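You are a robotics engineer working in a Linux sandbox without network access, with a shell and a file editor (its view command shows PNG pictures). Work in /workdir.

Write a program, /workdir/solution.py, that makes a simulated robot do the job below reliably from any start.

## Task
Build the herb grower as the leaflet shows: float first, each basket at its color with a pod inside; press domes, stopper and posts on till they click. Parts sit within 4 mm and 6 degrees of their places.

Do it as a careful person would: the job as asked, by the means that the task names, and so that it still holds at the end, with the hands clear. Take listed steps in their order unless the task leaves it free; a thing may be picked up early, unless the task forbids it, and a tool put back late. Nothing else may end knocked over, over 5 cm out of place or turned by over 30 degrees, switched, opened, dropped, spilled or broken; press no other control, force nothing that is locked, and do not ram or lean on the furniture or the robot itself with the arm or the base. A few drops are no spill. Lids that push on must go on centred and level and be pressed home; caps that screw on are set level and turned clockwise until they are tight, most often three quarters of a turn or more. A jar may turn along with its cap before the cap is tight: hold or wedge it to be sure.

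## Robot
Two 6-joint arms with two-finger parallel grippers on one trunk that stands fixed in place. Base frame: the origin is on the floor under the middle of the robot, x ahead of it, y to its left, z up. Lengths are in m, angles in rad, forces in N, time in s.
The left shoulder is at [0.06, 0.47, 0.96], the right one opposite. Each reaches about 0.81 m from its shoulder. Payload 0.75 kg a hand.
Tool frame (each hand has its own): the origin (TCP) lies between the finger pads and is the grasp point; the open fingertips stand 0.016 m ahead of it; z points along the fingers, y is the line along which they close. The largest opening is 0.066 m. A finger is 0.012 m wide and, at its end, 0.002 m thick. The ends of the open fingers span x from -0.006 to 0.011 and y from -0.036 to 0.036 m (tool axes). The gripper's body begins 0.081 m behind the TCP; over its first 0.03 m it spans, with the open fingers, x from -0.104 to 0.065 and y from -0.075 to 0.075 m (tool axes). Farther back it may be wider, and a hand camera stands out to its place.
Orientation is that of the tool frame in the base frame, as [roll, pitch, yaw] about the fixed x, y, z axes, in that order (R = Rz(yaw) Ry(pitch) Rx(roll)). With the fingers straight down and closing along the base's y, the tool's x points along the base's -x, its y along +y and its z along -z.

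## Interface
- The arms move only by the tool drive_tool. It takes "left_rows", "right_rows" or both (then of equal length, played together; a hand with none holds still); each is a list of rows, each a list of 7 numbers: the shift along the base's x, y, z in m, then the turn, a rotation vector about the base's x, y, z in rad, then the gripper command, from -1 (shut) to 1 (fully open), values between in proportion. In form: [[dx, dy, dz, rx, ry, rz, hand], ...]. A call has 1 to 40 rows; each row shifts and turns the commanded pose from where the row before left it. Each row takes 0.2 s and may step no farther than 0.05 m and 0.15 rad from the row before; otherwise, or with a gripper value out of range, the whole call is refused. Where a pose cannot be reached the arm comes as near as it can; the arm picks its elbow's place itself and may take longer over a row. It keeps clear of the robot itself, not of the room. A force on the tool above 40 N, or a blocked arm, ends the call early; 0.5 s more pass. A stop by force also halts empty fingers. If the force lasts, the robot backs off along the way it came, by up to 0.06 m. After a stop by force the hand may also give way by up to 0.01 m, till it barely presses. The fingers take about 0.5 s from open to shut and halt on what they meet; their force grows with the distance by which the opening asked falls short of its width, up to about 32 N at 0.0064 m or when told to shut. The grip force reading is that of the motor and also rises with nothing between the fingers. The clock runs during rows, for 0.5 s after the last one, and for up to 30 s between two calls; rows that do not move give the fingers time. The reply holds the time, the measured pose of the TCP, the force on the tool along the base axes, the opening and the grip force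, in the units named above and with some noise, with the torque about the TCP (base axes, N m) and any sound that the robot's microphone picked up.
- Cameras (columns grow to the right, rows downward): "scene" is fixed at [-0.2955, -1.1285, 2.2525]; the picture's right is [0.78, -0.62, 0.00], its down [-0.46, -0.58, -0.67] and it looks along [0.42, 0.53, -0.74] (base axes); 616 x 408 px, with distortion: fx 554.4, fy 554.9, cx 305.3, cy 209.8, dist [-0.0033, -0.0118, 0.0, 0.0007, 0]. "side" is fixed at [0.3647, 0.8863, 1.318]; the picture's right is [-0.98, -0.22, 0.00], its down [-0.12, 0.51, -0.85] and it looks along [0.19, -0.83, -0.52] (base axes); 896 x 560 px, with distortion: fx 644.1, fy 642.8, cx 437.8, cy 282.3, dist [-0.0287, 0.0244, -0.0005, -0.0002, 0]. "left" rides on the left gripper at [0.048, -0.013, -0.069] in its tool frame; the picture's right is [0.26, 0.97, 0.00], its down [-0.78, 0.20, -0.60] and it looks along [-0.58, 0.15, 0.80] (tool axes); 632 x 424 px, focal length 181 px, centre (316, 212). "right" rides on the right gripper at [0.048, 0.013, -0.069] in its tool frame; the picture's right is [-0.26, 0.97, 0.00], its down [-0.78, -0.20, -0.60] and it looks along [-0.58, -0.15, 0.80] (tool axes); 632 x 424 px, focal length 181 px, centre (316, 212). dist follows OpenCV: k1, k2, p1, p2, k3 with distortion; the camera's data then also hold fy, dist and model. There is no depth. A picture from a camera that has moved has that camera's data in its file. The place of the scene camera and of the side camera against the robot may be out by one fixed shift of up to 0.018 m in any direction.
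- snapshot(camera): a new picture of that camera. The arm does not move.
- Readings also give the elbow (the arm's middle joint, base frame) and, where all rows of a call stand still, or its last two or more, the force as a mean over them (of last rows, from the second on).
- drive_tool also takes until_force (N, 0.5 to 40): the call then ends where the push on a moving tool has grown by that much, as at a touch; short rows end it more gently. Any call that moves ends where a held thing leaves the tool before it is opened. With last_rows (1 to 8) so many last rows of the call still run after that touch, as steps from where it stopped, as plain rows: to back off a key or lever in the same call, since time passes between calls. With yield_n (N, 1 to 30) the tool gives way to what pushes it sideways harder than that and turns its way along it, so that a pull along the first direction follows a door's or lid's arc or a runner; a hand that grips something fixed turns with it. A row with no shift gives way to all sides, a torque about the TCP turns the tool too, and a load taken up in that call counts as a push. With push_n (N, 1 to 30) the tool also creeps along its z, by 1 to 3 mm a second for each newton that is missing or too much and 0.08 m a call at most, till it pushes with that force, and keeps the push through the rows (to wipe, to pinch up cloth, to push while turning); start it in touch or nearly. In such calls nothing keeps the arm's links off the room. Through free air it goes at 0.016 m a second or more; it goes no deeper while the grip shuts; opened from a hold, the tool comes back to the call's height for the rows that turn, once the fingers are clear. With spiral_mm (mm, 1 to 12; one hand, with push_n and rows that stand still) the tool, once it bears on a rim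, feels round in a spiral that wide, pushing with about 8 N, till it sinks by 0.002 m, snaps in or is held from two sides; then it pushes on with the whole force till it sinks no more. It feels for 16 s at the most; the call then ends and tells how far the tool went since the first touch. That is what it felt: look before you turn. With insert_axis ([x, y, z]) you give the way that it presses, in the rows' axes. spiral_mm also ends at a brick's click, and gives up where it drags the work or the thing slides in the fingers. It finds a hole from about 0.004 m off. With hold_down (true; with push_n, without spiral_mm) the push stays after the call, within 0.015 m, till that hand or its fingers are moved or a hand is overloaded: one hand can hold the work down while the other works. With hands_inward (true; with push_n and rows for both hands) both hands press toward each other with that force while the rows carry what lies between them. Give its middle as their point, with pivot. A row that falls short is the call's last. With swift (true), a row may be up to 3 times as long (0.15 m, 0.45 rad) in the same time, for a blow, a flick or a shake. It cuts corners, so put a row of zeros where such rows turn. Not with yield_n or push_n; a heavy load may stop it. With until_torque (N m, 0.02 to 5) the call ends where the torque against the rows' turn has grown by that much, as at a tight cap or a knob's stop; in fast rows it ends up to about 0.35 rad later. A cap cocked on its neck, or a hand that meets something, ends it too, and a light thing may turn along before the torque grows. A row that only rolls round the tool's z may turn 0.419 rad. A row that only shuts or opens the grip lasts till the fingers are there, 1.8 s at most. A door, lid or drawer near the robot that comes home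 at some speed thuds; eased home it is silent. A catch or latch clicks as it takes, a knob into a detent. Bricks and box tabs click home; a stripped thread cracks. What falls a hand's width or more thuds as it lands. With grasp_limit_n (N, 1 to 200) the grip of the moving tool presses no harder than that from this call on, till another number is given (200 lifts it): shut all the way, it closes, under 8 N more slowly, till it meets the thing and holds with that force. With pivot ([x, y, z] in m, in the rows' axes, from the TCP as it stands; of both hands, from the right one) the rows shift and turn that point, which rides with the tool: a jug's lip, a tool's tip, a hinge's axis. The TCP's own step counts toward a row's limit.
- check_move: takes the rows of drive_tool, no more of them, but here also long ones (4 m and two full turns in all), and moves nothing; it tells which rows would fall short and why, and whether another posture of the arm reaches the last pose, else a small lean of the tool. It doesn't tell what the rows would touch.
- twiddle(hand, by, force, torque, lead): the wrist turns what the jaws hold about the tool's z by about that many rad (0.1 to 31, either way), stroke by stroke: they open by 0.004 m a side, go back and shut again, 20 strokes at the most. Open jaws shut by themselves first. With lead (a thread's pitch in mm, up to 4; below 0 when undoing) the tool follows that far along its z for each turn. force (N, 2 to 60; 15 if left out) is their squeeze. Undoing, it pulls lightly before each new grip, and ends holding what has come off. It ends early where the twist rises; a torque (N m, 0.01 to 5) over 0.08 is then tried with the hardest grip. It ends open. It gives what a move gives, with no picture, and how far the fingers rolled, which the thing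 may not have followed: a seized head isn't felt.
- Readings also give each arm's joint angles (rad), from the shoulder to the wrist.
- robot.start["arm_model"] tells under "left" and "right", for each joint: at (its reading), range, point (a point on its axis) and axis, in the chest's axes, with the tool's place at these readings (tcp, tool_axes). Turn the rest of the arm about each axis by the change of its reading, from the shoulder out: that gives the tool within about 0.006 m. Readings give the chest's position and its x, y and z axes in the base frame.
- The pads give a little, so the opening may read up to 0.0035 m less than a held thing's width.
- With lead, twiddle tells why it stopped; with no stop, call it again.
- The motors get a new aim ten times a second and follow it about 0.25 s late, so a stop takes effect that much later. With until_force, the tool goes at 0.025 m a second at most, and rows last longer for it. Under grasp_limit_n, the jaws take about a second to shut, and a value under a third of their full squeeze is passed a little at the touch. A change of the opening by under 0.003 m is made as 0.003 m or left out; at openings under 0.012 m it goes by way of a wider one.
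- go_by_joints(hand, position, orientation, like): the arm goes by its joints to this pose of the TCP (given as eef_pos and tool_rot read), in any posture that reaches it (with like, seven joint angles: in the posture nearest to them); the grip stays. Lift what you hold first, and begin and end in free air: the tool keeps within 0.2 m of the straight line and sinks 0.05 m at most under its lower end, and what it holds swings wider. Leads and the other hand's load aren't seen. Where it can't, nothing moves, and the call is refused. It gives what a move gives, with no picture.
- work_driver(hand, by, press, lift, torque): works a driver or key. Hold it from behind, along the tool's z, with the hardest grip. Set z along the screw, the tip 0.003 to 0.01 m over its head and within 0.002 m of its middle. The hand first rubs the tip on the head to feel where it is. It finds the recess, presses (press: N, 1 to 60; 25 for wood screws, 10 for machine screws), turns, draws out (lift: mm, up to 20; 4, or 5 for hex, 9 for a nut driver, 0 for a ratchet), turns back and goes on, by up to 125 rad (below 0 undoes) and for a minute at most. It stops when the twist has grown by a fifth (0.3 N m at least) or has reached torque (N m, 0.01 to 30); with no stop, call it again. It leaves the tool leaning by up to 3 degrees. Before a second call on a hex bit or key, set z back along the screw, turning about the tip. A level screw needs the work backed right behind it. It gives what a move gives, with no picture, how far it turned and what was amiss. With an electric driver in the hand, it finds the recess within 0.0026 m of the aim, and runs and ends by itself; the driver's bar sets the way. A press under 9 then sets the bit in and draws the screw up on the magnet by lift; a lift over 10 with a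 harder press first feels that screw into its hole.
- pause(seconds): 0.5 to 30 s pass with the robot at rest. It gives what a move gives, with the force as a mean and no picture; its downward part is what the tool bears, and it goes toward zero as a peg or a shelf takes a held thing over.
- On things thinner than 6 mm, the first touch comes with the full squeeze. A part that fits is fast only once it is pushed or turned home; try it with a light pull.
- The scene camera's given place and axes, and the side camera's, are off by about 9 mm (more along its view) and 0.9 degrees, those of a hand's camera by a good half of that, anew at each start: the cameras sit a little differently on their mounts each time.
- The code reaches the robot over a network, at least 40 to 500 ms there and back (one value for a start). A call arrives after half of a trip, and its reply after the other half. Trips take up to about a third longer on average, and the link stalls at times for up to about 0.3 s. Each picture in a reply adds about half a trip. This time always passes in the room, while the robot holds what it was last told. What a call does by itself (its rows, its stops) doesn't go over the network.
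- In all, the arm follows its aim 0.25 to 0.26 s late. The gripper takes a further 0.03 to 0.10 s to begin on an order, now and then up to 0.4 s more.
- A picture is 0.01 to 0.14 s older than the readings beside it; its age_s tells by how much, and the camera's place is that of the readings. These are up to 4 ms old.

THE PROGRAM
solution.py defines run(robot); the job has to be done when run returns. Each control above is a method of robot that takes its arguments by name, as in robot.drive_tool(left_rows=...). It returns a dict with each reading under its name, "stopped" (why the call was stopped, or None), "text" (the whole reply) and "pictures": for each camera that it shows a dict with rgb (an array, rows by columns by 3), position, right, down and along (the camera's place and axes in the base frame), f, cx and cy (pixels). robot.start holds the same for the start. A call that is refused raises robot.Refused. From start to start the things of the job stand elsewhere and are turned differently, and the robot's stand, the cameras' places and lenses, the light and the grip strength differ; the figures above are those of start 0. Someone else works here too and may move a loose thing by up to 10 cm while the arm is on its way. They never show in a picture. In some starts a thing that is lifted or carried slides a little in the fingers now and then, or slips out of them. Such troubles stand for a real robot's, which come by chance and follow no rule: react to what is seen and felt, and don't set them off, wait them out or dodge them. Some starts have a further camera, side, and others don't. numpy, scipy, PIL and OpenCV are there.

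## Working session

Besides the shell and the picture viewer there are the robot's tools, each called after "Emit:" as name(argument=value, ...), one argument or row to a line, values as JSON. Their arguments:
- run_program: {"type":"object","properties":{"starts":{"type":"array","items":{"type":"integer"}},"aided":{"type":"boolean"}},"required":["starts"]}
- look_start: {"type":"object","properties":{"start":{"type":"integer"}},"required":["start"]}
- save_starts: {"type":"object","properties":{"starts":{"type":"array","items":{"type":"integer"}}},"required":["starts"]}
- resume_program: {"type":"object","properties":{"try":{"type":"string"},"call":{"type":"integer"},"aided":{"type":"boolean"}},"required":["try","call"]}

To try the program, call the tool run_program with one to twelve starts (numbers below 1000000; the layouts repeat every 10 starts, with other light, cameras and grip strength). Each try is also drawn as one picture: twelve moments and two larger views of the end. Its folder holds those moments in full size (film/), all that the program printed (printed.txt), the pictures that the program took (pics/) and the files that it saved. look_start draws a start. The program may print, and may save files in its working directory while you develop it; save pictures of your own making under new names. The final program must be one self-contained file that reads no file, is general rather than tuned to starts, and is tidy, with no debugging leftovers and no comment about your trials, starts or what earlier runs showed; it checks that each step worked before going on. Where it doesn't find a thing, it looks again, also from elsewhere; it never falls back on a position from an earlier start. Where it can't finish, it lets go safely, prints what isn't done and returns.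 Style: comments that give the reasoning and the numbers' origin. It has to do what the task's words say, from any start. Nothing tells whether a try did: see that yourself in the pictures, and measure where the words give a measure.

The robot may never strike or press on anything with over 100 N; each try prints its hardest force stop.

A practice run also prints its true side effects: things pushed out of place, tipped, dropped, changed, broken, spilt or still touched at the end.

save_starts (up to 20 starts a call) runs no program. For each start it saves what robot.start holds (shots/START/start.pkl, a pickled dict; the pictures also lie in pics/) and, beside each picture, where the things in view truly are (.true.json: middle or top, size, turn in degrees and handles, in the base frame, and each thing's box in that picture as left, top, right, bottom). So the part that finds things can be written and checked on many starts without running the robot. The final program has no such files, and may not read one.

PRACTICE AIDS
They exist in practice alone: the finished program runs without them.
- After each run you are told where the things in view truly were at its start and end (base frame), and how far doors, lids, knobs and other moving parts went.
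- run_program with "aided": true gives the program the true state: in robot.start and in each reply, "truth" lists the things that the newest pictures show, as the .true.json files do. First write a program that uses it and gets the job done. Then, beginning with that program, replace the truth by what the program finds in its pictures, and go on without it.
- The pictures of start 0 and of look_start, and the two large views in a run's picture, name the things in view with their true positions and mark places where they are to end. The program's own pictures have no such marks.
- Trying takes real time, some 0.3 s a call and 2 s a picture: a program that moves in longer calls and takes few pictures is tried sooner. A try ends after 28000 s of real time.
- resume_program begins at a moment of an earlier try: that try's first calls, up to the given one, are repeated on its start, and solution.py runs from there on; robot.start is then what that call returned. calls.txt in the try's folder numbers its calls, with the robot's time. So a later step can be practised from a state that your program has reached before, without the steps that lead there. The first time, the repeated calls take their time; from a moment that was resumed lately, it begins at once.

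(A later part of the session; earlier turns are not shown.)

```bash
cd /workdir && cat src/a_head.py src/b_arm.py src/c_parts.py
```

```text
"""Builds the herb grower: float, deck, baskets, pods, domes, stopper, posts and lamp bar.

Lengths are in metres and angles in radians; a pose is a 4 x 4 matrix in the base frame.
"""
import copy
import functools
import itertools
import re

import cv2
import numpy as np
from scipy.ndimage import map_coordinates
from scipy.sparse import coo_matrix
from scipy.sparse.csgraph import connected_components
from scipy.spatial import ConvexHull
from scipy.spatial.transform import Rotation

MM = 1e-3
DEG = np.pi / 180
UP = np.array([0.0, 0.0, 1.0])


class Trouble(Exception):
    """A step that did not work; the caller looks again and tries once more."""


# ---------------------------------------------------------------- geometry

def turn(axis, angle):
    """Rotation matrices about axis 0, 1 or 2, for an angle or an array of angles."""
    angle = np.asarray(angle, float)
    i, j = (axis + 1) % 3, (axis + 2) % 3
    R = np.zeros(angle.shape + (3, 3))
    R[..., axis, axis] = 1
    R[..., i, i] = R[..., j, j] = np.cos(angle)
    R[..., j, i] = np.sin(angle)
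    R[..., i, j] = -R[..., j, i]
    return R


def pose(position=(0, 0, 0), R=np.eye(3)):
    position, R = np.asarray(position, float), np.asarray(R, float)
    T = np.zeros(np.broadcast_shapes(position.shape[:-1], R.shape[:-2]) + (4, 4))
    T[..., :3, :3], T[..., :3, 3], T[..., 3, 3] = R, position, 1
    return T


def inverse(T):
    R = np.swapaxes(T[..., :3, :3], -1, -2)
    return pose(-(R @ T[..., :3, 3:])[..., 0], R)


def carry(T, points):
    """Points of a frame (n x 3) in the axes that its pose, or each of its poses, is given in."""
    return np.asarray(points, float) @ np.swapaxes(T[..., :3, :3], -1, -2) + T[..., None, :3, 3]


def place(T, point):
    return T[..., :3, :3] @ np.asarray(point, float) + T[..., :3, 3]


def shifted(T, shift):
    return pose(T[..., :3, 3] + shift, T[..., :3, :3])


def spin(vector):
    return Rotation.from_rotvec(vector).as_matrix()


def spin_of(R):
    return Rotation.from_matrix(R).as_rotvec()


def nudged(T, step):
    """The pose shifted by step[:3] and turned about its own origin by step[3:]."""
    return pose(T[..., :3, 3] + step[..., :3], spin(step[..., 3:]) @ T[..., :3, :3])


def gap(A, B):
    """The step that takes pose A to pose B."""
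    R = B[..., :3, :3] @ np.swapaxes(A[..., :3, :3], -1, -2)
    return np.concatenate([B[..., :3, 3] - A[..., :3, 3], spin_of(R)], -1)


def norm(v):
    return np.linalg.norm(v, axis=-1)


def unit(v):
    return v / np.maximum(norm(v), 1e-12)[..., None]


def heading_of(T):
    return np.arctan2(T[1, 0], T[0, 0])


def lean_of(T):
    """Angle between a frame's z and the vertical."""
    return np.arccos(np.clip(T[2, 2], -1, 1))


def tool_axes(heading, tilt):
    """Fingers down, closing level, with the camera looking toward the heading. A positive tilt
    swings the fingers forward, which lowers the camera and lengthens the reach."""
    return turn(2, heading) @ turn(1, np.pi - np.asarray(tilt))




# ---------------------------------------------------------------- the arms

# Link lengths as in robot.start["arm_model"]: upper arm (with its sideways kink), forearm, hand.
UPPER_ARM = np.array([0.0595, 0.0, 0.300])
FOREARM, HAND = 0.300, 0.1997
# The model's joint ranges less a margin. The elbow stays bent and the wrist kinked, because a
# straight one turns a millimetre of command into a large swing of the joints.
JOINT_RANGE = np.array([[-2.0, 2.0], [-1.7, 1.222], [0.50, 2.9], [-1.5, 1.5], [0.22, 2.12], [-2.97, 2.97]])
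# The joints are position servos with dry friction. Their stiffness is in N m/rad; the rest is from
# moving them to and fro in free air: the lead (rad) by which a command must run ahead before a joint
# follows, and how that lead and the joint's sag grow with each N m of the arm's own weight.
STIFFNESS = np.array([43.0, 200.0, 230.0, 10.4, 37.0, 10.4])
LEAD = np.array([2.6, 4.3, 7.7, 2.2, 2.8, 3.0]) * 1e-3
LEAD_PER_TORQUE = np.array([0, 1.25, 0, 0, 0, 0]) * 1e-3
SAG_PER_TORQUE = np.array([0, 2.6, 2.0, 7.0, 5.0, 0]) * 1e-3
FULL_OPENING = 0.066


class Arm:
    """One arm. All poses and joint angles that pass in and out of this class are the true ones,
    that is the readings corrected by the calibration."""

    def __init__(self, robot, name):
        self.robot, self.name = robot, name
        self.side = s = 1 if name == "left" else -1
        self.stated_shoulder = np.add(robot.start["arm_model"][name]["point"][1], robot.start["chest position"])
        self.stated_mount = pose([0.04775, -0.01266 * s, -0.06938], Rotation.from_matrix(np.transpose(
            [[0.2561 * s, 0.9666, 0], [-0.7761, 0.2056 * s, -0.5962], [-0.5763, 0.1528 * s, 0.8028]])).as_matrix())
        self.errors = np.zeros(15)              # what the calibration finds; see ARM_ERRORS
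        self.picture, self.camera_shifts = robot.start["pictures"][name], []
        self.paints = None                      # the paints as its camera sees them
        self.grip = 1.0
        # The thing in the hand; its pose in the tool frame, by the latest picture and as it was
        # taken; the move that took it.
        self.held, self.hold, self.first_hold, self.took = None, None, None, None
        self.clicks = 0                         # how many have been heard
        self.take_reading(robot.start)
        self.lose_command()

    # -- kinematics

    @property
    def shoulder(self):
        return self.stated_shoulder + self.errors[12:]

    def links(self, q):
        """Tool pose, and a point on and the direction of each joint's axis."""
        q = np.asarray(q, float)
        s = -self.side              # the left arm is the right one's mirror image
        waist = turn(2, s * q[..., 0])
        upper = waist @ turn(1, q[..., 1])
        fore = upper @ turn(1, q[..., 2])
        rolled = fore @ turn(2, s * q[..., 3])
        hand = rolled @ turn(1, q[..., 4]) @ turn(2, s * q[..., 5])
        elbow = self.shoulder + upper @ UPPER_ARM
        wrist = elbow + FOREARM * fore[..., 2]
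        shoulder = np.broadcast_to(self.shoulder, wrist.shape)
        points = np.stack([shoulder, shoulder, elbow, wrist, wrist, wrist], -2)
        axes = np.stack([s * waist[..., 2], waist[..., 1], waist[..., 1],
                         s * fore[..., 2], rolled[..., 1], s * hand[..., 2]], -2)
        return pose(wrist + HAND * hand[..., 2], hand), points, axes

    def fk(self, q):
        return self.links(q)[0]

    def ik(self, T):
        """Joint angles for tool poses, elbow up; beyond reach the elbow comes out straight."""
        s = -self.side
        wrist = T[..., :3, 3] - HAND * T[..., :3, 2] - self.shoulder
        upper, kink = norm(UPPER_ARM), np.arctan2(UPPER_ARM[0], UPPER_ARM[2])
        bend = np.arccos(np.clip(((wrist ** 2).sum(-1) - upper ** 2 - FOREARM ** 2) / (2 * upper * FOREARM), -1, 1))
        azimuth = np.arctan2(wrist[..., 1], wrist[..., 0])
        lift = (np.arctan2(norm(wrist[..., :2]), wrist[..., 2])
                - np.arctan2(FOREARM * np.sin(bend), upper + FOREARM * np.cos(bend)))
        M = np.swapaxes(turn(2, azimuth) @ turn(1, lift + bend), -1, -2) @ T[..., :3, :3]
        return np.stack([s * azimuth, lift - kink, bend + kink, s * np.arctan2(M[..., 1, 2], M[..., 0, 2]),
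                         np.arccos(np.clip(M[..., 2, 2], -1, 1)), s * np.arctan2(M[..., 2, 1], -M[..., 2, 0])], -1)

    def slack(self, q):
        """How far joint angles stay inside their ranges; below 0 they are out of reach."""
        read = q - self.errors[:6]
        return np.minimum(read - JOINT_RANGE[:, 0], JOINT_RANGE[:, 1] - read).min(-1)

    def camera_at(self, read, errors):
        """The hand camera's pose at these joint readings if the arm had these errors."""
        T = self.fk(read + errors[..., :6]) @ nudged(self.stated_mount, errors[..., 6:12])
        return shifted(T, errors[..., 12:] - self.errors[12:])

    def give(self, q, force, at=(0, 0, 0)):
        """How far the joints yield to a force on a point of the tool frame."""
        T, points, axes = self.links(q)
        return (np.cross(place(T, at)[..., None, :] - points, force[..., None, :]) * axes).sum(-1) / STIFFNESS

    def rest(self, q):
        """How far beyond its command each joint comes to rest, and by how much more or less through friction."""
        T, points, axes = self.links(q)
        elbow, wrist = points[..., 2, :], points[..., 3, :]
        torque = 0
        for joint, middle, weight in ((1, (self.shoulder + elbow) / 2, 7.8), (2, (elbow + wrist) / 2, 7.8),
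                                      (5, place(T, [0, 0, -0.11]), 8.8)):
            moment = (np.cross(middle[..., None, :] - points, -weight * UP) * axes).sum(-1)
            torque = torque + moment * (np.arange(6) <= joint)
        load = self.give(q, -self.held.shape.weight * UP) if self.held else 0
        return SAG_PER_TORQUE * torque + load, LEAD + LEAD_PER_TORQUE * np.abs(torque)

    # -- readings

    def take_reading(self, reply):
        self.reply = reply
        # The position reading is finer than the joints', the joints' turn finer than the angles'.
        joints = np.delete(reply[self.name + "_joint angles"], 2)
        self.read = self.ik(pose(reply[self.name + "_eef_pos"] + self.errors[12:], self.fk(joints)[:3, :3]))
        self.opening = reply[self.name + "_grip_width"]
        if self.held:
            self.held.pose = self.tool @ self.hold

    @property
    def q(self):
        return self.read + self.errors[:6]

    @property
    def tool(self):
        return self.fk(self.q)

    @property
    def tcp(self):
        return self.tool[:3, 3]

    def listen(self, reply):
        self.clicks += bool(re.search("heard:.*(snap|click)", reply["text"]))
        return reply

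    def look(self):
        self.picture = picture = self.listen(self.robot.snapshot(camera=self.name))["pictures"][self.name]
        axes = Rotation.from_matrix(np.transpose([picture["right"], picture["down"], picture["along"]])).as_matrix()
        stated = pose(picture["position"], axes) @ inverse(self.stated_mount)
        # The camera's stated place is the freshest reading there is, but for a fixed shift.
        self.camera_shifts.append(stated[:3, 3] - self.reply[self.name + "_eef_pos"])
        return View(self, picture, self.ik(shifted(stated, self.errors[12:] - np.median(self.camera_shifts, 0))))

    def imagine(self, T):
        """The view from another tool pose, to tell what it would show; its pixels mean nothing."""
        return View(self, self.picture, self.ik(T) - self.errors[:6])

    # -- commands

    def lose_command(self):
        """Rows count from the robot's last command, which it does not tell. At first and after a
        stop it is only known to be near the tool; the next moves show where."""
        self.command = self.read - self.rest(self.read)[0]
        self.command_variance = 20.0            # in units of one move's own scatter, squared
        self.drag = np.zeros(6)                 # which way each joint was last pulled, -1 to 1

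    def send(self, commands, grip=None, **options):
        """Plays joint commands, one a row, with a new grip from the second row on. Returns the text
        of what ended the call early, if anything."""
        poses = [self.fk(self.command)]
        for T in self.fk(commands):
            last = poses[-1]
            step = gap(last, T)
            pieces = int(max(norm(step[:3]) / 0.048, norm(step[3:]) / 0.145)) + 1
            poses += [nudged(last, step * k / pieces) for k in range(1, pieces + 1)]
        poses = np.array(poses)
        rows = np.c_[gap(poses[:-1], poses[1:]).round(7), np.full(len(poses) - 1, self.grip)]
        if grip is not None:
            rows[1:, 6] = self.grip = grip
        self.command = commands[-1]
        for part in np.array_split(rows, (len(rows) + 39) // 40):
            reply = self.listen(self.robot.drive_tool(**{self.name + "_rows": part.tolist()}, **options))
            self.take_reading(reply)
            if reply["stopped"] or "out of reach" in reply["text"]:
                self.lose_command()
                return reply["stopped"] or "out of reach"
        return None

    def paced(self, start, path, pace):
        """A path cut into rows of pace metres, easing in and out."""
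        path = np.vstack([start, path])
        steps = gap(self.fk(path[:-1]), self.fk(path[1:]))
        length = np.r_[0, np.cumsum(np.maximum(norm(steps[:, :3]), 0.33 * norm(steps[:, 3:])) + 1e-9)]
        marks = [0.0]
        while marks[-1] < length[-1]:
            done = marks[-1]
            marks.append(done + min(pace, 5 * MM + 1.2 * done, 2 * MM + 0.55 * (length[-1] - done)))
        return np.transpose([np.interp(marks[1:], length, angles) for angles in path.T])

    def follow(self, *paths, pace=0.03, free=True, push=0):
        """Runs along paths of joint angles, each joint's command leading by its friction. In free air
        the place where the arm comes to rest corrects the idea of where the command lies. push adds
        to the commands, to press."""
        rows = self.q[None]
        for path in paths:
            rows = np.vstack([rows, self.paced(rows[-1], path, pace)])
        rows = rows - self.errors[:6]
        # A joint turns round only for more than 1 mrad, which is about the noise of its reading.
        drags, turning = [], rows[0]
        for row in rows[1:]:
            moved = (np.abs(row - turning) > 1e-3) | ((row - turning) * self.drag > 0) & (np.abs(self.drag) == 1)
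            self.drag = np.where(moved, np.sign(row - turning), self.drag)
            turning = np.where(moved, row, turning)
            drags.append(self.drag)
        sag, lead = self.rest(rows[1:])
        commands = rows[1:] - sag + lead * np.array(drags) + push
        start = self.read
        stop = self.send(np.vstack([commands, commands[-1]]))
        if free and not stop:
            # Only a joint that did move tells where its command is; one that stuck only bounds it.
            miss = self.read - rows[-1]
            slid = ((self.read - start) * self.drag > 1.5e-3) | (miss * self.drag < 0)
            beyond = miss - np.clip(miss, lead[-1] * (self.drag - 1), lead[-1] * (self.drag + 1))
            gain = self.command_variance / (self.command_variance + 1)
            self.command = self.command + gain * np.where(slid, miss, beyond)
            self.command_variance = gain + 0.04
        return stop

    def line(self, target, start=None):
        """Joint angles along the straight way to a tool pose."""
        start = self.tool if start is None else start
        step = gap(start, target)
        count = int(max(norm(step[:3]) / 0.005, norm(step[3:]) / 0.03)) + 1
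        return self.ik(nudged(start, step * np.linspace(0, 1, count + 1)[1:, None]))

    def swing(self, q, start=None):
        """Joint angles along the way that turns each joint evenly."""
        start = self.q if start is None else start
        return np.linspace(start, q, int(np.abs(q - start).max() / 0.025) + 2)[1:]

    def settle(self, target, within=1.0 * MM, tries=3):
        """Corrects the last millimetres to a pose in free air. Each move scatters by 0.7 mm."""
        for _ in range(tries):
            miss = gap(self.tool, target)
            if norm(miss[:2]) < within and abs(miss[2]) < 2 * within and norm(miss[3:]) < 12 * within:
                break
            self.follow(self.line(target), pace=0.008)

    def press(self, over, force, at):
        """Bears down with a force, at a point of the tool frame, keeping over a pose. The joints'
        commands run ahead by just what that force bends them, so that nothing pushes sideways."""
        target = shifted(over, (self.tcp[2] - over[2, 3] - 1.5 * MM) * UP)
        return self.follow(self.line(target), pace=1 * MM, free=False, push=self.give(self.q, -force * UP, at))

    def ease(self, grip=None, **options):
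        """Takes the joints' commands back to where friction alone holds the arm still."""
        self.drag = np.zeros(6)
        return self.send(np.tile(self.read - self.rest(self.read)[0], (4, 1)), grip, **options)

    def set_opening(self, width):
        self.ease(float(np.clip(2 * width / FULL_OPENING - 1, -1, 1)))

    def shut(self, force):
        self.ease(-1.0, grasp_limit_n=force)


# The kit and its two trays, as measured in close pictures. Weights are in N. Most feet have a
# 2 mm chamfer, so the lowest edge that shows lies that much above the support.
EAR_X, EAR_TOP, RIM, FLOOR, PLATE = 141, 50, 66, 6, 8
FLANGE, COLLAR, POST_PIN, POST_SHOULDER, PLUG = 43, 46, 18, 158, 8.5
STEM_HOLE, FILL_HOLE = (103, 22), (103, -22)
BASKET_HOLES = [(x, 8) for x in (-100, -48, 4, 56)]
LABELS = [(x, -34) for x, _ in BASKET_HOLES]
RACK_HOLES = [(x, -92) for x in (-114, -38, 38, 114)]
SOCKETS = [(-50, -105), (50, -105)]
TROUGH = Shape(Slab(2, RIM, rounded(260, 110, 11), rounded(249, 99, 6)),
               Turned(ring(35.5, 30, FLOOR, 40), *STEM_HOLE),
               *[Turned(ring(26.4, 10, 2, EAR_TOP), x) for x in (-EAR_X, EAR_X)],
               hidden=[Slab(0, FLOOR, rounded(256, 106, 9))],
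               grasps=[pinch([x, y, RIM - 10], heading + flip, tilt, 10, 5.5, 24)
                       for x, y, heading in [(x, y, 0) for x in range(-100, 101, 25) for y in (-52.2, 52.2)]
                       + [(x, y, 90) for x in (-127.2, 127.2) for y in (-27, 27)]
                       for flip in (0, 180) for tilt in range(-40, 41, 10)])
# The deck is wider than the hand, so a finger goes into each of two neighbouring holes.
DECK = Shape(Slab(2, PLATE, rounded(260, 110, 11), circle(10.5, *STEM_HOLE), circle(23, *FILL_HOLE),
                  *[circle(34, *hole) for hole in BASKET_HOLES]),
             marks=[lines_at(rounded(45.5, 25.5, 0.1, *label), PLATE) for label in LABELS], weight=1.2, rests=[(0, 20)],
             grasps=[pinch([x + 26, y, 4], heading, tilt, 11, 18.5, 19, ((x + 26) / 80) ** 2)
                     for x, y in BASKET_HOLES[:3] for heading in (-90, 90) for tilt in range(-40, 41, 10)])
LAMP = Shape(Slab(2, 14, rounded(310, 40, 11), circle(9.6, -EAR_X), circle(9.6, EAR_X)), weight=1.2, rests=[(0, 20)],
             grasps=[pinch([x, 0, 7], heading, tilt, 10, 40, 16, (x / 22) ** 2)
                     for x in range(-40, 41, 10) for heading in (0, 180) for tilt in range(-40, 41, 10)])
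BASKET = Shape(Turned([(0, 0), (11.1, 0.7), (15.6, FLANGE), (21.4, FLANGE), (21.4, COLLAR), (17.4, COLLAR), (17.4, 58),
                       (14.2, 58), (13.3, FLANGE), (9, 3), (0, 3)]), rests=[(0, 8), (76, 2), (180, 2)],
               grasps=round_grasps(COLLAR + 2.5, 34.8, (FLANGE + 1.5, 42.8), (12, 26)), squeeze=12)
POD = Shape(Turned([(0, 0), (6.5, 0), (8.4, 2), (12.4, 46.5), (0, 47)]), marks=[lines_at(circle(6), 47.5)],
            rests=[(0, 6), (85, 4), (180, 4)], grasps=round_grasps(35, 24.5, (38, 24.5), (14, 20)), squeeze=6)
DOME = Shape(Turned([(0, 0), (20.1, 0)] + [(20.2 * np.cos(a), 13 + 20.2 * np.sin(a)) for a in np.arange(0, 90, 10) * DEG]
                    + [(0, 33.2)]), marks=[lines_at(circle(35.2), 0)], clear=True, rests=[(0, 6), (180, 4)],
             grasps=round_grasps(3, 41), pushes=pushes_on(32), squeeze=12)
FLOAT = Shape(Turned([(0, 0), (11.5, 0), (13.5, 2), (13.5, 20.5), (3.7, 22.5), (3.7, 84), (0, 84)]), rests=[(0, 6), (90, 2)],
              grasps=round_grasps(66, 7.4, (45, 7.4), (11, 27)), squeeze=15)
STOPPER = Shape(Turned([(0, 0), (9.8, 0), (11.7, 2), (11.7, PLUG), (14.7, PLUG), (14.7, 21), (0, 22)]),
                rests=[(0, 4), (90, 2), (180, 4)], grasps=round_grasps(PLUG + 2, 29.4, (14, 29.4)), pushes=pushes_on(21.5))
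# Tilted far back, the camera would look down the post and not see how it sits in the fingers.
POST = Shape(Turned([(0, 0), (4.3, 0), (4.3, POST_PIN), (7.4, POST_PIN), (7.4, POST_SHOULDER), (4.2, POST_SHOULDER),
                     (4.2, 172.5), (2.5, 174.5), (0, 174.5)]), weight=0.5, rests=[(0, 6), (90, 2)],
             grasps=round_grasps(110, 14.8, (100, 14.8), back=10), pushes=pushes_on(POST_SHOULDER + 2.5, 8.4))
LEAFLET = Shape(Slab(-2, 0, rounded(306, 422, 0.1, 153)))       # it stands at 61 degrees
SMALL_TRAY = Shape(Slab(0, 8, rounded(330, 250, 14)),
                   Slab(50, 54, rounded(310, 52, 0.1, 0, -92), *[circle(34, *hole) for hole in RACK_HOLES]),
                   *[Turned(ring(32, 21, 8, 22), x, -22) for x, _ in RACK_HOLES],
                   hidden=[Slab(8, 50, rounded(6, 52, 0.1, x, -92)) for x in (-152, 152)])
LARGE_TRAY = Shape(Slab(0, 8, rounded(330, 250, 14)), *[Turned(ring(23, 11, 8, 25.5), *socket) for socket in SOCKETS],
                   hidden=[Slab(8, 20, rounded(8, 180, 0.1, x, 20)) for x in (-107, 107)])
```

```bash
cd /workdir && cat src/f_room.py src/g_plan.py
```

```text
# ---------------------------------------------------------------- moving among things

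TABLE = 0.74                # the worktop's nominal height; it is measured again after the survey
HEADINGS = np.arange(-180, 180, 15) * DEG


def hand_spheres(opening, side):
    """The hand as spheres in the tool frame (rows of x, y, z and radius), from its outline in pictures."""
    rows = []
    for z in (15, 12, 8, 3, -3, -10, -19, -30, -44, -61):
        radius = np.interp(z, (-72, -40, 16), (12, 9.5, 1))
        back, front = np.interp(z, (-40, 16), (-23, -1.5)), np.interp(z, (-40, 16), (28, 6.5))
        rows += [(x, y * (opening / MM / 2 + radius), z, radius)
                 for x in np.linspace(back + radius, front - radius, 3) for y in (1, -1)]
    rows += [(x, y * (opening / MM / 2 + 24), z, 13) for x in (-4, 12) for y in (1, -1) for z in (-49, -66)]
    rows += [(x, y, -85, 14) for x in (-10, 13) for y in range(-63, 64, 21)]            # the fingers' rail
    rows += [(52, -13 * side, -80, 18), (35, -13 * side, -100, 20)]                     # camera
    rows += [(x, y, -115, 24) for x in (-102, -80, -50) for y in (-8, 8)]               # bracket
    rows += [(-15, 0, z, 32) for z in (-120, -150, -180, -205)]                         # motor and wrist
    return np.array(rows) * MM


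class Room:
    """What stands on the table, and the ways round it."""

    def __init__(self):
        self.table = TABLE
        self.things = []
        self.work = []          # the trough and what is mounted on it

    def move_work(self, before, after):
        for thing in self.work:
            thing.pose = after @ inverse(before) @ thing.pose

    def distance(self, points, without=(), table=True):
        """Distances from points to the nearest thing, good up to 5 cm."""
        flat = points.reshape(-1, 3)
        distance = flat[:, 2] - self.table if table else np.ones(len(flat))
        for thing in self.things:
            if thing not in without:
                near = norm(flat - thing.middle) < thing.shape.radius + 0.05
                if near.any():
                    distance[near] = np.minimum(distance[near], thing.distance(flat[near], 0.05))
        return distance.reshape(points.shape[:-1])

    def clearance(self, arm, q, opening, without=(), loaded=False, table=True):
        """The least distance of the arm, and if loaded of what it holds, from all else."""
        T, joints, _ = arm.links(q)
        spheres = hand_spheres(opening, arm.side)
        if loaded and arm.held:
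            spheres = np.vstack([spheres, np.c_[carry(arm.hold, arm.held.shape.skin), 0 * arm.held.shape.skin[:, 0]]])
        share = np.linspace(0, 1, 6)[:, None]
        forearm = joints[..., 2:3, :] * share + joints[..., 3:4, :] * (1 - share)
        points = np.concatenate([carry(T, spheres[:, :3]), forearm], -2)
        return (self.distance(points, [*without, arm.held], table) - np.r_[spheres[:, 3], [0.035] * 6]).min(-1)

    def way(self, arm, goal, opening):
        """Paths from where the arm is to joint angles: the shortest that keeps 15 mm from everything.
        Where it must, the hand rises, and draws in toward the shoulder to be able to."""
        def raised(q, height, inward):
            T = arm.fk(q)
            home = unit((arm.shoulder - T[:3, 3]) * [1, 1, 0])
            options = arm.ik(shifted(T, max(0, height - T[2, 3]) * UP + home * (inward + np.arange(0, 0.2, 0.01))[:, None]))
            return options[np.argmax(arm.slack(options) > 0)]

        ends = self.clearance(arm, np.array([arm.q, goal]), opening, loaded=True)
        best, best_score = None, -np.inf
        for inward, height in itertools.product((0, 0.06, 0.14), self.table + np.arange(0, 0.38, 0.04)):
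            up, down = raised(arm.q, height, inward), raised(goal, height, inward)
            paths = [arm.line(arm.fk(up)), arm.swing(down, up), arm.line(arm.fk(goal), arm.fk(down))]
            q = np.vstack(paths)
            if arm.slack(q).min() < min(0, arm.slack(arm.q)) - 0.03 or np.abs(np.diff(q, axis=0)).max() > 0.2:
                continue
            # Near its ends a way need not be freer than they are.
            tcp = arm.fk(q)[:, :3, 3]
            wanted = np.minimum(15 * MM, (ends - 1.5 * MM + 0.2 * norm(tcp[:, None] - tcp[[0, -1]])).min(1))
            spare = min(0, (self.clearance(arm, q, opening, loaded=True) - wanted).min())
            score = 100 * spare - norm(np.diff(tcp, axis=0)).sum()
            if score > best_score:
                best, best_score, best_spare = [path for path in paths if len(path) > 1] or paths[-1:], score, spare
            if spare == 0:
                break
        if best is None or best_spare < -6 * MM:
            raise Trouble(f"there is no free way for the {arm.name} arm")
        return best

    def travel(self, arm, target):
        # Empty fingers take the opening last asked for as they set out.
        paths = self.way(arm, arm.ik(target), arm.opening if arm.held else (arm.grip + 1) / 2 * FULL_OPENING)
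        stop = arm.follow(*paths, pace=0.03 if arm.held else 0.045)
        if stop:
            raise Trouble(f"the {arm.name} arm was stopped on its way ({stop})")

    def lookouts(self, arm, point, distance):
        """Tool poses that show a point in the clear top of the picture from about a distance."""
        heading, tilt, far = (a.ravel() for a in np.meshgrid(HEADINGS, np.arange(-15, 50, 15) * DEG, distance * np.array([1, 1.3])))
        R = tool_axes(heading, tilt)
        sight = R @ arm.stated_mount[:3, :3] @ unit(np.array([0, -0.62, 1]))
        T = pose(point - far[:, None] * sight - R @ arm.stated_mount[:3, 3], R)
        keep = arm.slack(arm.ik(T)) > 0.03
        keep[keep] = self.clearance(arm, arm.ik(T[keep]), arm.opening, loaded=True) > 0.025
        return T[keep], sight[keep], far[keep]

    def in_sight(self, arm, T, thing):
        """The points of a thing's edges that a picture from a tool pose would show."""
        others = [other.at(T @ arm.hold) if other is arm.held else other for other in self.things]
        return arm.imagine(T).edges(thing, others)[0]

    def look_at(self, arm, thing, distance, earlier=()):
        """A picture that shows much of a thing, from a side that the earlier pictures did not show."""
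        T, sight, far = self.lookouts(arm, thing.middle, distance)
        if not len(T):
            raise Trouble(f"the {arm.name} hand cannot look at the {thing.name}")
        score = -0.12 * np.abs(arm.ik(T) - arm.q).max(-1) - 3 * far - 0.3 * norm(sight[:, :2])
        if earlier:
            score += np.min([norm(sight - unit(thing.middle - view.eye)) + 0.15 * norm(T[:, :3, 0] - view.tool[:3, 0])
                             for view in earlier], axis=0)
        best = np.argsort(-score)[:30 if thing.shape.round else 90]
        shown = np.array([len(self.in_sight(arm, T[k], thing)) for k in best])
        self.travel(arm, T[best[np.argmax(score[best] + (1 if thing.shape.round else 3) * shown / (shown.max() + 1))]])
        return arm.look()


# ---------------------------------------------------------------- planning

LIFT = 0.055                # a straight lift that frees any part from its rack, cup or socket
CARRY = 0.8                 # the cost of one more pick and place; a tilt of 40 degrees costs 1
SEAT_COUNTS = 2.5           # a tilt weighs more at the seat, where a millimetre matters


def strain(arm, T):
    """How awkward tool poses are for the arm, the lift from them included; infinite out of reach.
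    With the elbow bent by less than 1 rad, the hand's height begins to scatter from call to call."""
    near = norm(T[..., :3, 3] - HAND * T[..., :3, 2] - arm.shoulder) < norm(UPPER_ARM) + FOREARM
    slack, elbow, q = np.zeros(near.shape), np.zeros(near.shape), arm.ik(T[near])
    slack[near], elbow[near] = np.minimum(arm.slack(q), arm.slack(arm.ik(shifted(T[near], LIFT * UP)))), q[:, 2]
    tilt = np.arccos(np.clip(-T[..., 2, 2], -1, 1))
    return np.where(slack > 0, (tilt / (40 * DEG)) ** 2 + 4 * np.maximum(0.15 - slack, 0) + 0.7 * np.maximum(1 - elbow, 0), np.inf)


def tool_poses(shape, poses, grasps):
    """The tool's pose for each pose of a thing, each grasp, and each turn that leaves the thing the same."""
    turns = pose(R=turn(2, HEADINGS if shape.round else [0.0]))
    return np.asarray(poses)[:, None, None] @ (turns @ np.array([grasp.pose for grasp in grasps])[:, None])


class Move:
    """A pick or a placing: the arm, its grasp, the tool's pose, and the cost of the whole route."""

    def __init__(self, arm, grasp, tool, cost, last):
        self.arm, self.grasp, self.tool, self.cost, self.last = arm, grasp, tool, cost, last


class Planner:
    """Neither arm reaches everything, and a grasp that suits a lying part does not suit its seat. So a
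    part may be set down on the way and taken anew, also by the other arm."""

    def __init__(self, room, arms):
        self.room, self.arms, self.chance = room, arms, np.random.default_rng(0)

    @property
    def trays(self):
        return [thing for thing in self.room.things if thing.shape in (SMALL_TRAY, LARGE_TRAY)]

    def on_table(self, points, margin):
        """The table is sure to be under the trays and between them."""
        sides = ConvexHull(np.vstack([carry(tray.pose, tray.shape.skin)[:, :2] for tray in self.trays])).equations
        return (points[..., :2] @ sides[:, :2].T + sides[:, 2]).max(-1) < -margin

    def rests(self, thing):
        """Free, level places for a thing, standing and, unless it stands already, lying."""
        shape, room = thing.shape, self.room
        spots = grid((0.25, -0.6), (0.75, 0.6), room.table, 0.016).reshape(-1, 3)
        spots = spots[self.on_table(spots, 0.005)]
        ways = [] if shape is POST else [(0, 0, 1)]             # a post would topple off its pin
        if lean_of(thing.pose) > 30 * DEG or shape is POST:
            ways += [(lean, yaw, 9) for lean, _ in shape.rests[1:2] if lean < 2 for yaw in HEADINGS[::3]]
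        if not shape.round:
            ways = [(0, yaw, 9) for yaw in HEADINGS[::2]]
        poses = []
        for lean, yaw, every in ways:
            skin = carry(shape.resting(0 * UP, lean, yaw), shape.skin[::len(shape.skin) // 40 + 1])
            foot = spots[::every, None] + (skin + 8 * MM * unit(skin * [1, 1, 0])) * [1, 1, 0]
            on_tray = np.any([tray.distance(foot + 4 * MM * UP) < 0 for tray in self.trays], axis=0)
            level = spots[::every] + 8 * MM * UP * on_tray[:, :1]
            raised = level[:, None] + np.maximum(skin, [-1, -1, 12 * MM])
            free = (on_tray.all(1) | ~on_tray.any(1)) & (room.distance(raised, [thing]).min(1) > 10 * MM)
            poses += [shape.resting(spot, lean, yaw) for spot in level[free]]
        return poses

    def crowding(self, arm, T, opening, thing):
        """How near the open hand comes to other things at tool poses and on its way down to them.
        The fingertips are meant to end close above the support, so they need room only higher up."""
        heights, wanted = np.array([2, 6, 20, LIFT / MM]) * MM, np.array([1, 8, 12, 12]) * MM
        clearance = self.room.clearance(arm, arm.ik(shifted(T[:, None], heights[:, None] * UP)), opening, [thing])
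        return np.where(clearance.min(1) > -2.5 * MM, 1.5 * np.maximum(1 - clearance / wanted, 0).max(1), np.inf)

    def next_move(self, thing, goal):
        """The first move of the cheapest route to the goal, or with no goal to any rest: the pick, or
        if the thing is in a hand, the placing."""
        holder = next((arm for arm in self.arms if arm.held is thing), None)
        grasps = thing.shape.grasps + ([Grasp(inverse(holder.hold), 0, holder.took.grasp.opening)] if holder else [])
        poses = [thing.pose, thing.pose if goal is None else goal] + self.rests(thing)
        tools = tool_poses(thing.shape, poses, grasps)
        # Costs by place, arm, grasp and turn.
        costs = np.stack([strain(arm, tools) for arm in self.arms], 1) + np.array([grasp.cost for grasp in grasps])[:, None]
        costs[1] *= np.inf if goal is None else SEAT_COUNTS
        costs[0] += 0.4 * np.array([not thing.seen_by(arm) for arm in self.arms])[:, None, None]
        costs[np.isnan(costs)] = np.inf
        checked = np.zeros(costs.shape[:3], bool)
        if holder:
            own = self.arms.index(holder), -1
            placing = costs[(slice(None), *own)].copy()
            costs[0], costs[:, :, -1], checked[0] = np.inf, np.inf, True
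            costs[(slice(None), *own)], costs[(0, *own)] = placing, 0
            costs[(1, *own)] += np.inf if thing.askew else 0
        # Telling what the hand would touch is slow, so it is done only along the best route so far.
        while True:
            route, total = cheapest(costs.min(-1) + 0.15 * ~checked, goal is None)
            if not route:
                raise Trouble(f"no arm can take the {thing.name} to its place")
            todo = [step for step in route if not checked[step]]
            if not todo:
                n, a, k = step = route[1 if holder else 0]
                return Move(self.arms[a], grasps[k], tools[n, k, costs[step].argmin()], total, route[1][0] == 1)
            for n, a, k in todo:
                some = np.isfinite(costs[n, a, k])
                costs[n, a, k, some] += self.crowding(self.arms[a], tools[n, k, some], grasps[k].opening, thing)
                checked[n, a, k] = True

    def improvise(self, thing, arm):
        """A pick for a round thing that no usual grasp gets at, by a random search that narrows down on
        the best. The fingers may stand askew to its axis, since they square it as they close."""
        outward = np.arctan2(*(thing.middle - arm.shoulder)[1::-1]) / DEG
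        # A height on the axis, where that lies in the tool frame, heading, tilt, roll, and the opening.
        # The axis stays midway between the fingers, or the first to touch would roll the thing out of reach.
        low = np.array([5, -1, -1.5, 9, outward - 45, 0, -100, 20])
        high = np.array([thing.shape.height / MM - 4, 6, 1.5, 16, outward + 45, 65, 100, 66])
        x = self.chance.uniform(low, high, (20000, 8))
        for narrowing in 0.08 * 0.85 ** np.arange(14):
            x[:, 7] = np.round(x[:, 7] / 3) * 3
            R = tool_axes(x[:, 4] * DEG, x[:, 5] * DEG) @ turn(2, x[:, 6] * DEG)
            T = pose(carry(thing.pose, x[:, :1] * MM * UP) - (R @ x[:, 1:4, None])[..., 0] * MM, R)
            skew, awkward = np.abs(R[:, :, 1] @ thing.pose[:3, 2]), strain(arm, T)
            room = np.full(len(x), -np.inf)
            for opening in np.unique(x[:, 7]):
                some = np.isfinite(awkward) & (skew < 0.45) & (x[:, 7] == opening)
                if some.any():
                    room[some] = np.min([self.room.clearance(arm, arm.ik(shifted(T[some], height * UP)), opening * MM)
                                         for height in (0.5 * MM, 20 * MM)], axis=0) / MM
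            best = np.argsort(awkward + 3 * skew + 0.5 * x[:, 3] - np.minimum(room, 3.5))[:60]
            T, room, opening = T[best[0]], room[best[0]], x[best[0], 7] * MM
            x = np.vstack([x[best], np.repeat(x[best], 25, 0) + self.chance.normal(size=(1500, 8)) * (high - low) * narrowing])
            x = np.clip(x, low, high)
        say('improvise', thing.name, x[0].round(0), round(room, 1))  #dev
        return Move(arm, Grasp(inverse(thing.pose) @ T, None, opening), T, 10, False) if room > -2 else None

    def pick(self, thing, goal):
        try:
            return self.next_move(thing, goal)
        except Trouble:
            if not thing.shape.round:
                raise
        for arm in sorted(self.arms, key=lambda arm: norm(arm.shoulder - thing.middle)):
            move = self.improvise(thing, arm)
            if move:
                return move
        raise Trouble(f"no hand can get at the {thing.name}")

    def pushing(self, thing):
        """The handiest way to press on a thing."""
        pushes = thing.shape.pushes
        tools = tool_poses(thing.shape, [thing.pose], pushes)[0]
        costs = np.array([strain(arm, tools) + 1.5 * norm(arm.tcp - thing.middle) for arm in self.arms])
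        for arm, own in zip(self.arms, costs):
            some = np.isfinite(own)
            if some.any():
                own[some] += (self.crowding(arm, tools[some], pushes[0].opening, thing)
                              + 0.03 * np.abs(arm.ik(tools[some]) - arm.q).max(-1))
        a, k, n = np.unravel_index(costs.argmin(), costs.shape)
        if np.isinf(costs[a, k, n]):
            raise Trouble(f"no hand can press on the {thing.name}")
        return Move(self.arms[a], pushes[k], tools[k, n], costs[a, k, n], True)

    def better_place(self, trough, loads):
        """Where to drag the trough so that the long parts, which stay in one hand, reach it with little
        tilt (the small ones lie between these). Loads are such parts, each with its seat's pose in the
        trough's frame. None if the trough stands well."""
        steps = np.array([(x, y, 0, 0, 0, yaw) for yaw in np.arange(-60, 61, 15) * DEG
                          for x, y, _ in grid((-0.16, -0.16), (0.161, 0.161), 0, 0.02).reshape(-1, 3)])
        effort = 15 * norm(steps[:, :3]) + 1.5 * np.abs(steps[:, 5])
        steps, effort = steps[np.argsort(effort)], np.sort(effort)
        # It needs room all along its way; overhanging the trays' line by 5 cm it still stands safely.
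        foot = trough.shape.skin[trough.shape.skin[:, 2] < 5 * MM][::2]
        keep = self.on_table(carry(nudged(trough.pose, steps), foot[::4]), -0.05).all(1)
        for share in (1, 0.75, 0.5, 0.25):
            way = carry(nudged(trough.pose, share * steps[keep]), foot)
            keep[keep] = self.room.distance(way, self.room.work, table=False).min(1) > 0.012 * share
        keep[0] = True
        places, worst = nudged(trough.pose, steps[keep]), 0
        for thing, seat in loads:
            grasps = [grasp for grasp in thing.shape.grasps if grasp.pose[2, 2] < -0.45]
            tools = tool_poses(thing.shape, [thing.pose, *places @ seat], grasps)
            costs = [strain(arm, tools).min(-1) + [grasp.cost for grasp in grasps] for arm in self.arms]
            worst = np.maximum(worst, np.min([(cost[0] + SEAT_COUNTS * cost[1:]).min(-1) for cost in costs], axis=0))
        best = np.argmin(worst + effort[keep])
        say('pull? worst', worst[0], worst[best], steps[keep][best] * [1000, 1000, 0, 0, 0, 1 / DEG])  #dev
        return places[best] if worst[0] > 3 and best > 0 else None

    def wall_pinch(self, trough, goal):
        """Where to take the trough to drag it to a goal. Pulled at r and moving by v it turns by
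        (r x v) / k^2, where k is about 85 mm, the mean reach of its foot; that should be the turn wanted."""
        tools = tool_poses(TROUGH, [trough.pose, goal], TROUGH.grasps)[:, :, 0]
        step, k = gap(trough.pose, goal), 0.085
        astray = np.cross(tools[0, :, :3, 3] - trough.middle, step[:3])[:, 2] - k ** 2 * step[5]
        costs = np.array([strain(arm, tools).sum(0) for arm in self.arms]) + 30 * np.abs(astray) / np.hypot(norm(step[:3]), k * step[5])
        for arm, own in zip(self.arms, costs):
            own[np.abs(np.diff(arm.ik(tools), axis=0)).max((0, 2)) > 2] = np.inf        # the wrist would have to unwind
            some = np.isfinite(own)
            if some.any():
                own[some] += self.crowding(arm, tools[0, some], TROUGH.grasps[0].opening, trough)
        a, g = np.unravel_index(costs.argmin(), costs.shape)
        if np.isinf(costs[a, g]):
            raise Trouble("no hand reaches the trough")
        say('pinch', self.arms[a].name, costs[a, g], astray[g] / k ** 2 / DEG, TROUGH.grasps[g].pose[:3, 3] * 1000)  #dev
        return Move(self.arms[a], TROUGH.grasps[g], tools[0, g], costs[a, g], False)


def cheapest(costs, anywhere):
    """The cheapest route from place 0 to place 1 (or anywhere else) with up to five picks, as the
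    (place, arm, grasp) of each pick and placing, and its cost."""
    flat = costs.reshape(len(costs), -1)
    left = np.where((np.arange(len(flat)) == 1) | anywhere, 0, np.inf)
    for _ in range(5):
        left[0] = np.inf
        after = flat + left[:, None]
        before = flat + after.min(0) + CARRY
        left = np.minimum(left, before.min(1))
    route, n = [], 0
    while np.isfinite(left[0]) and left[n] > 0:
        hold = before[n].argmin()
        route += [(m, *np.unravel_index(hold, costs.shape[1:])) for m in (n, after[:, hold].argmin())]
        n = route[-1][0]
    return route, left[0]
```

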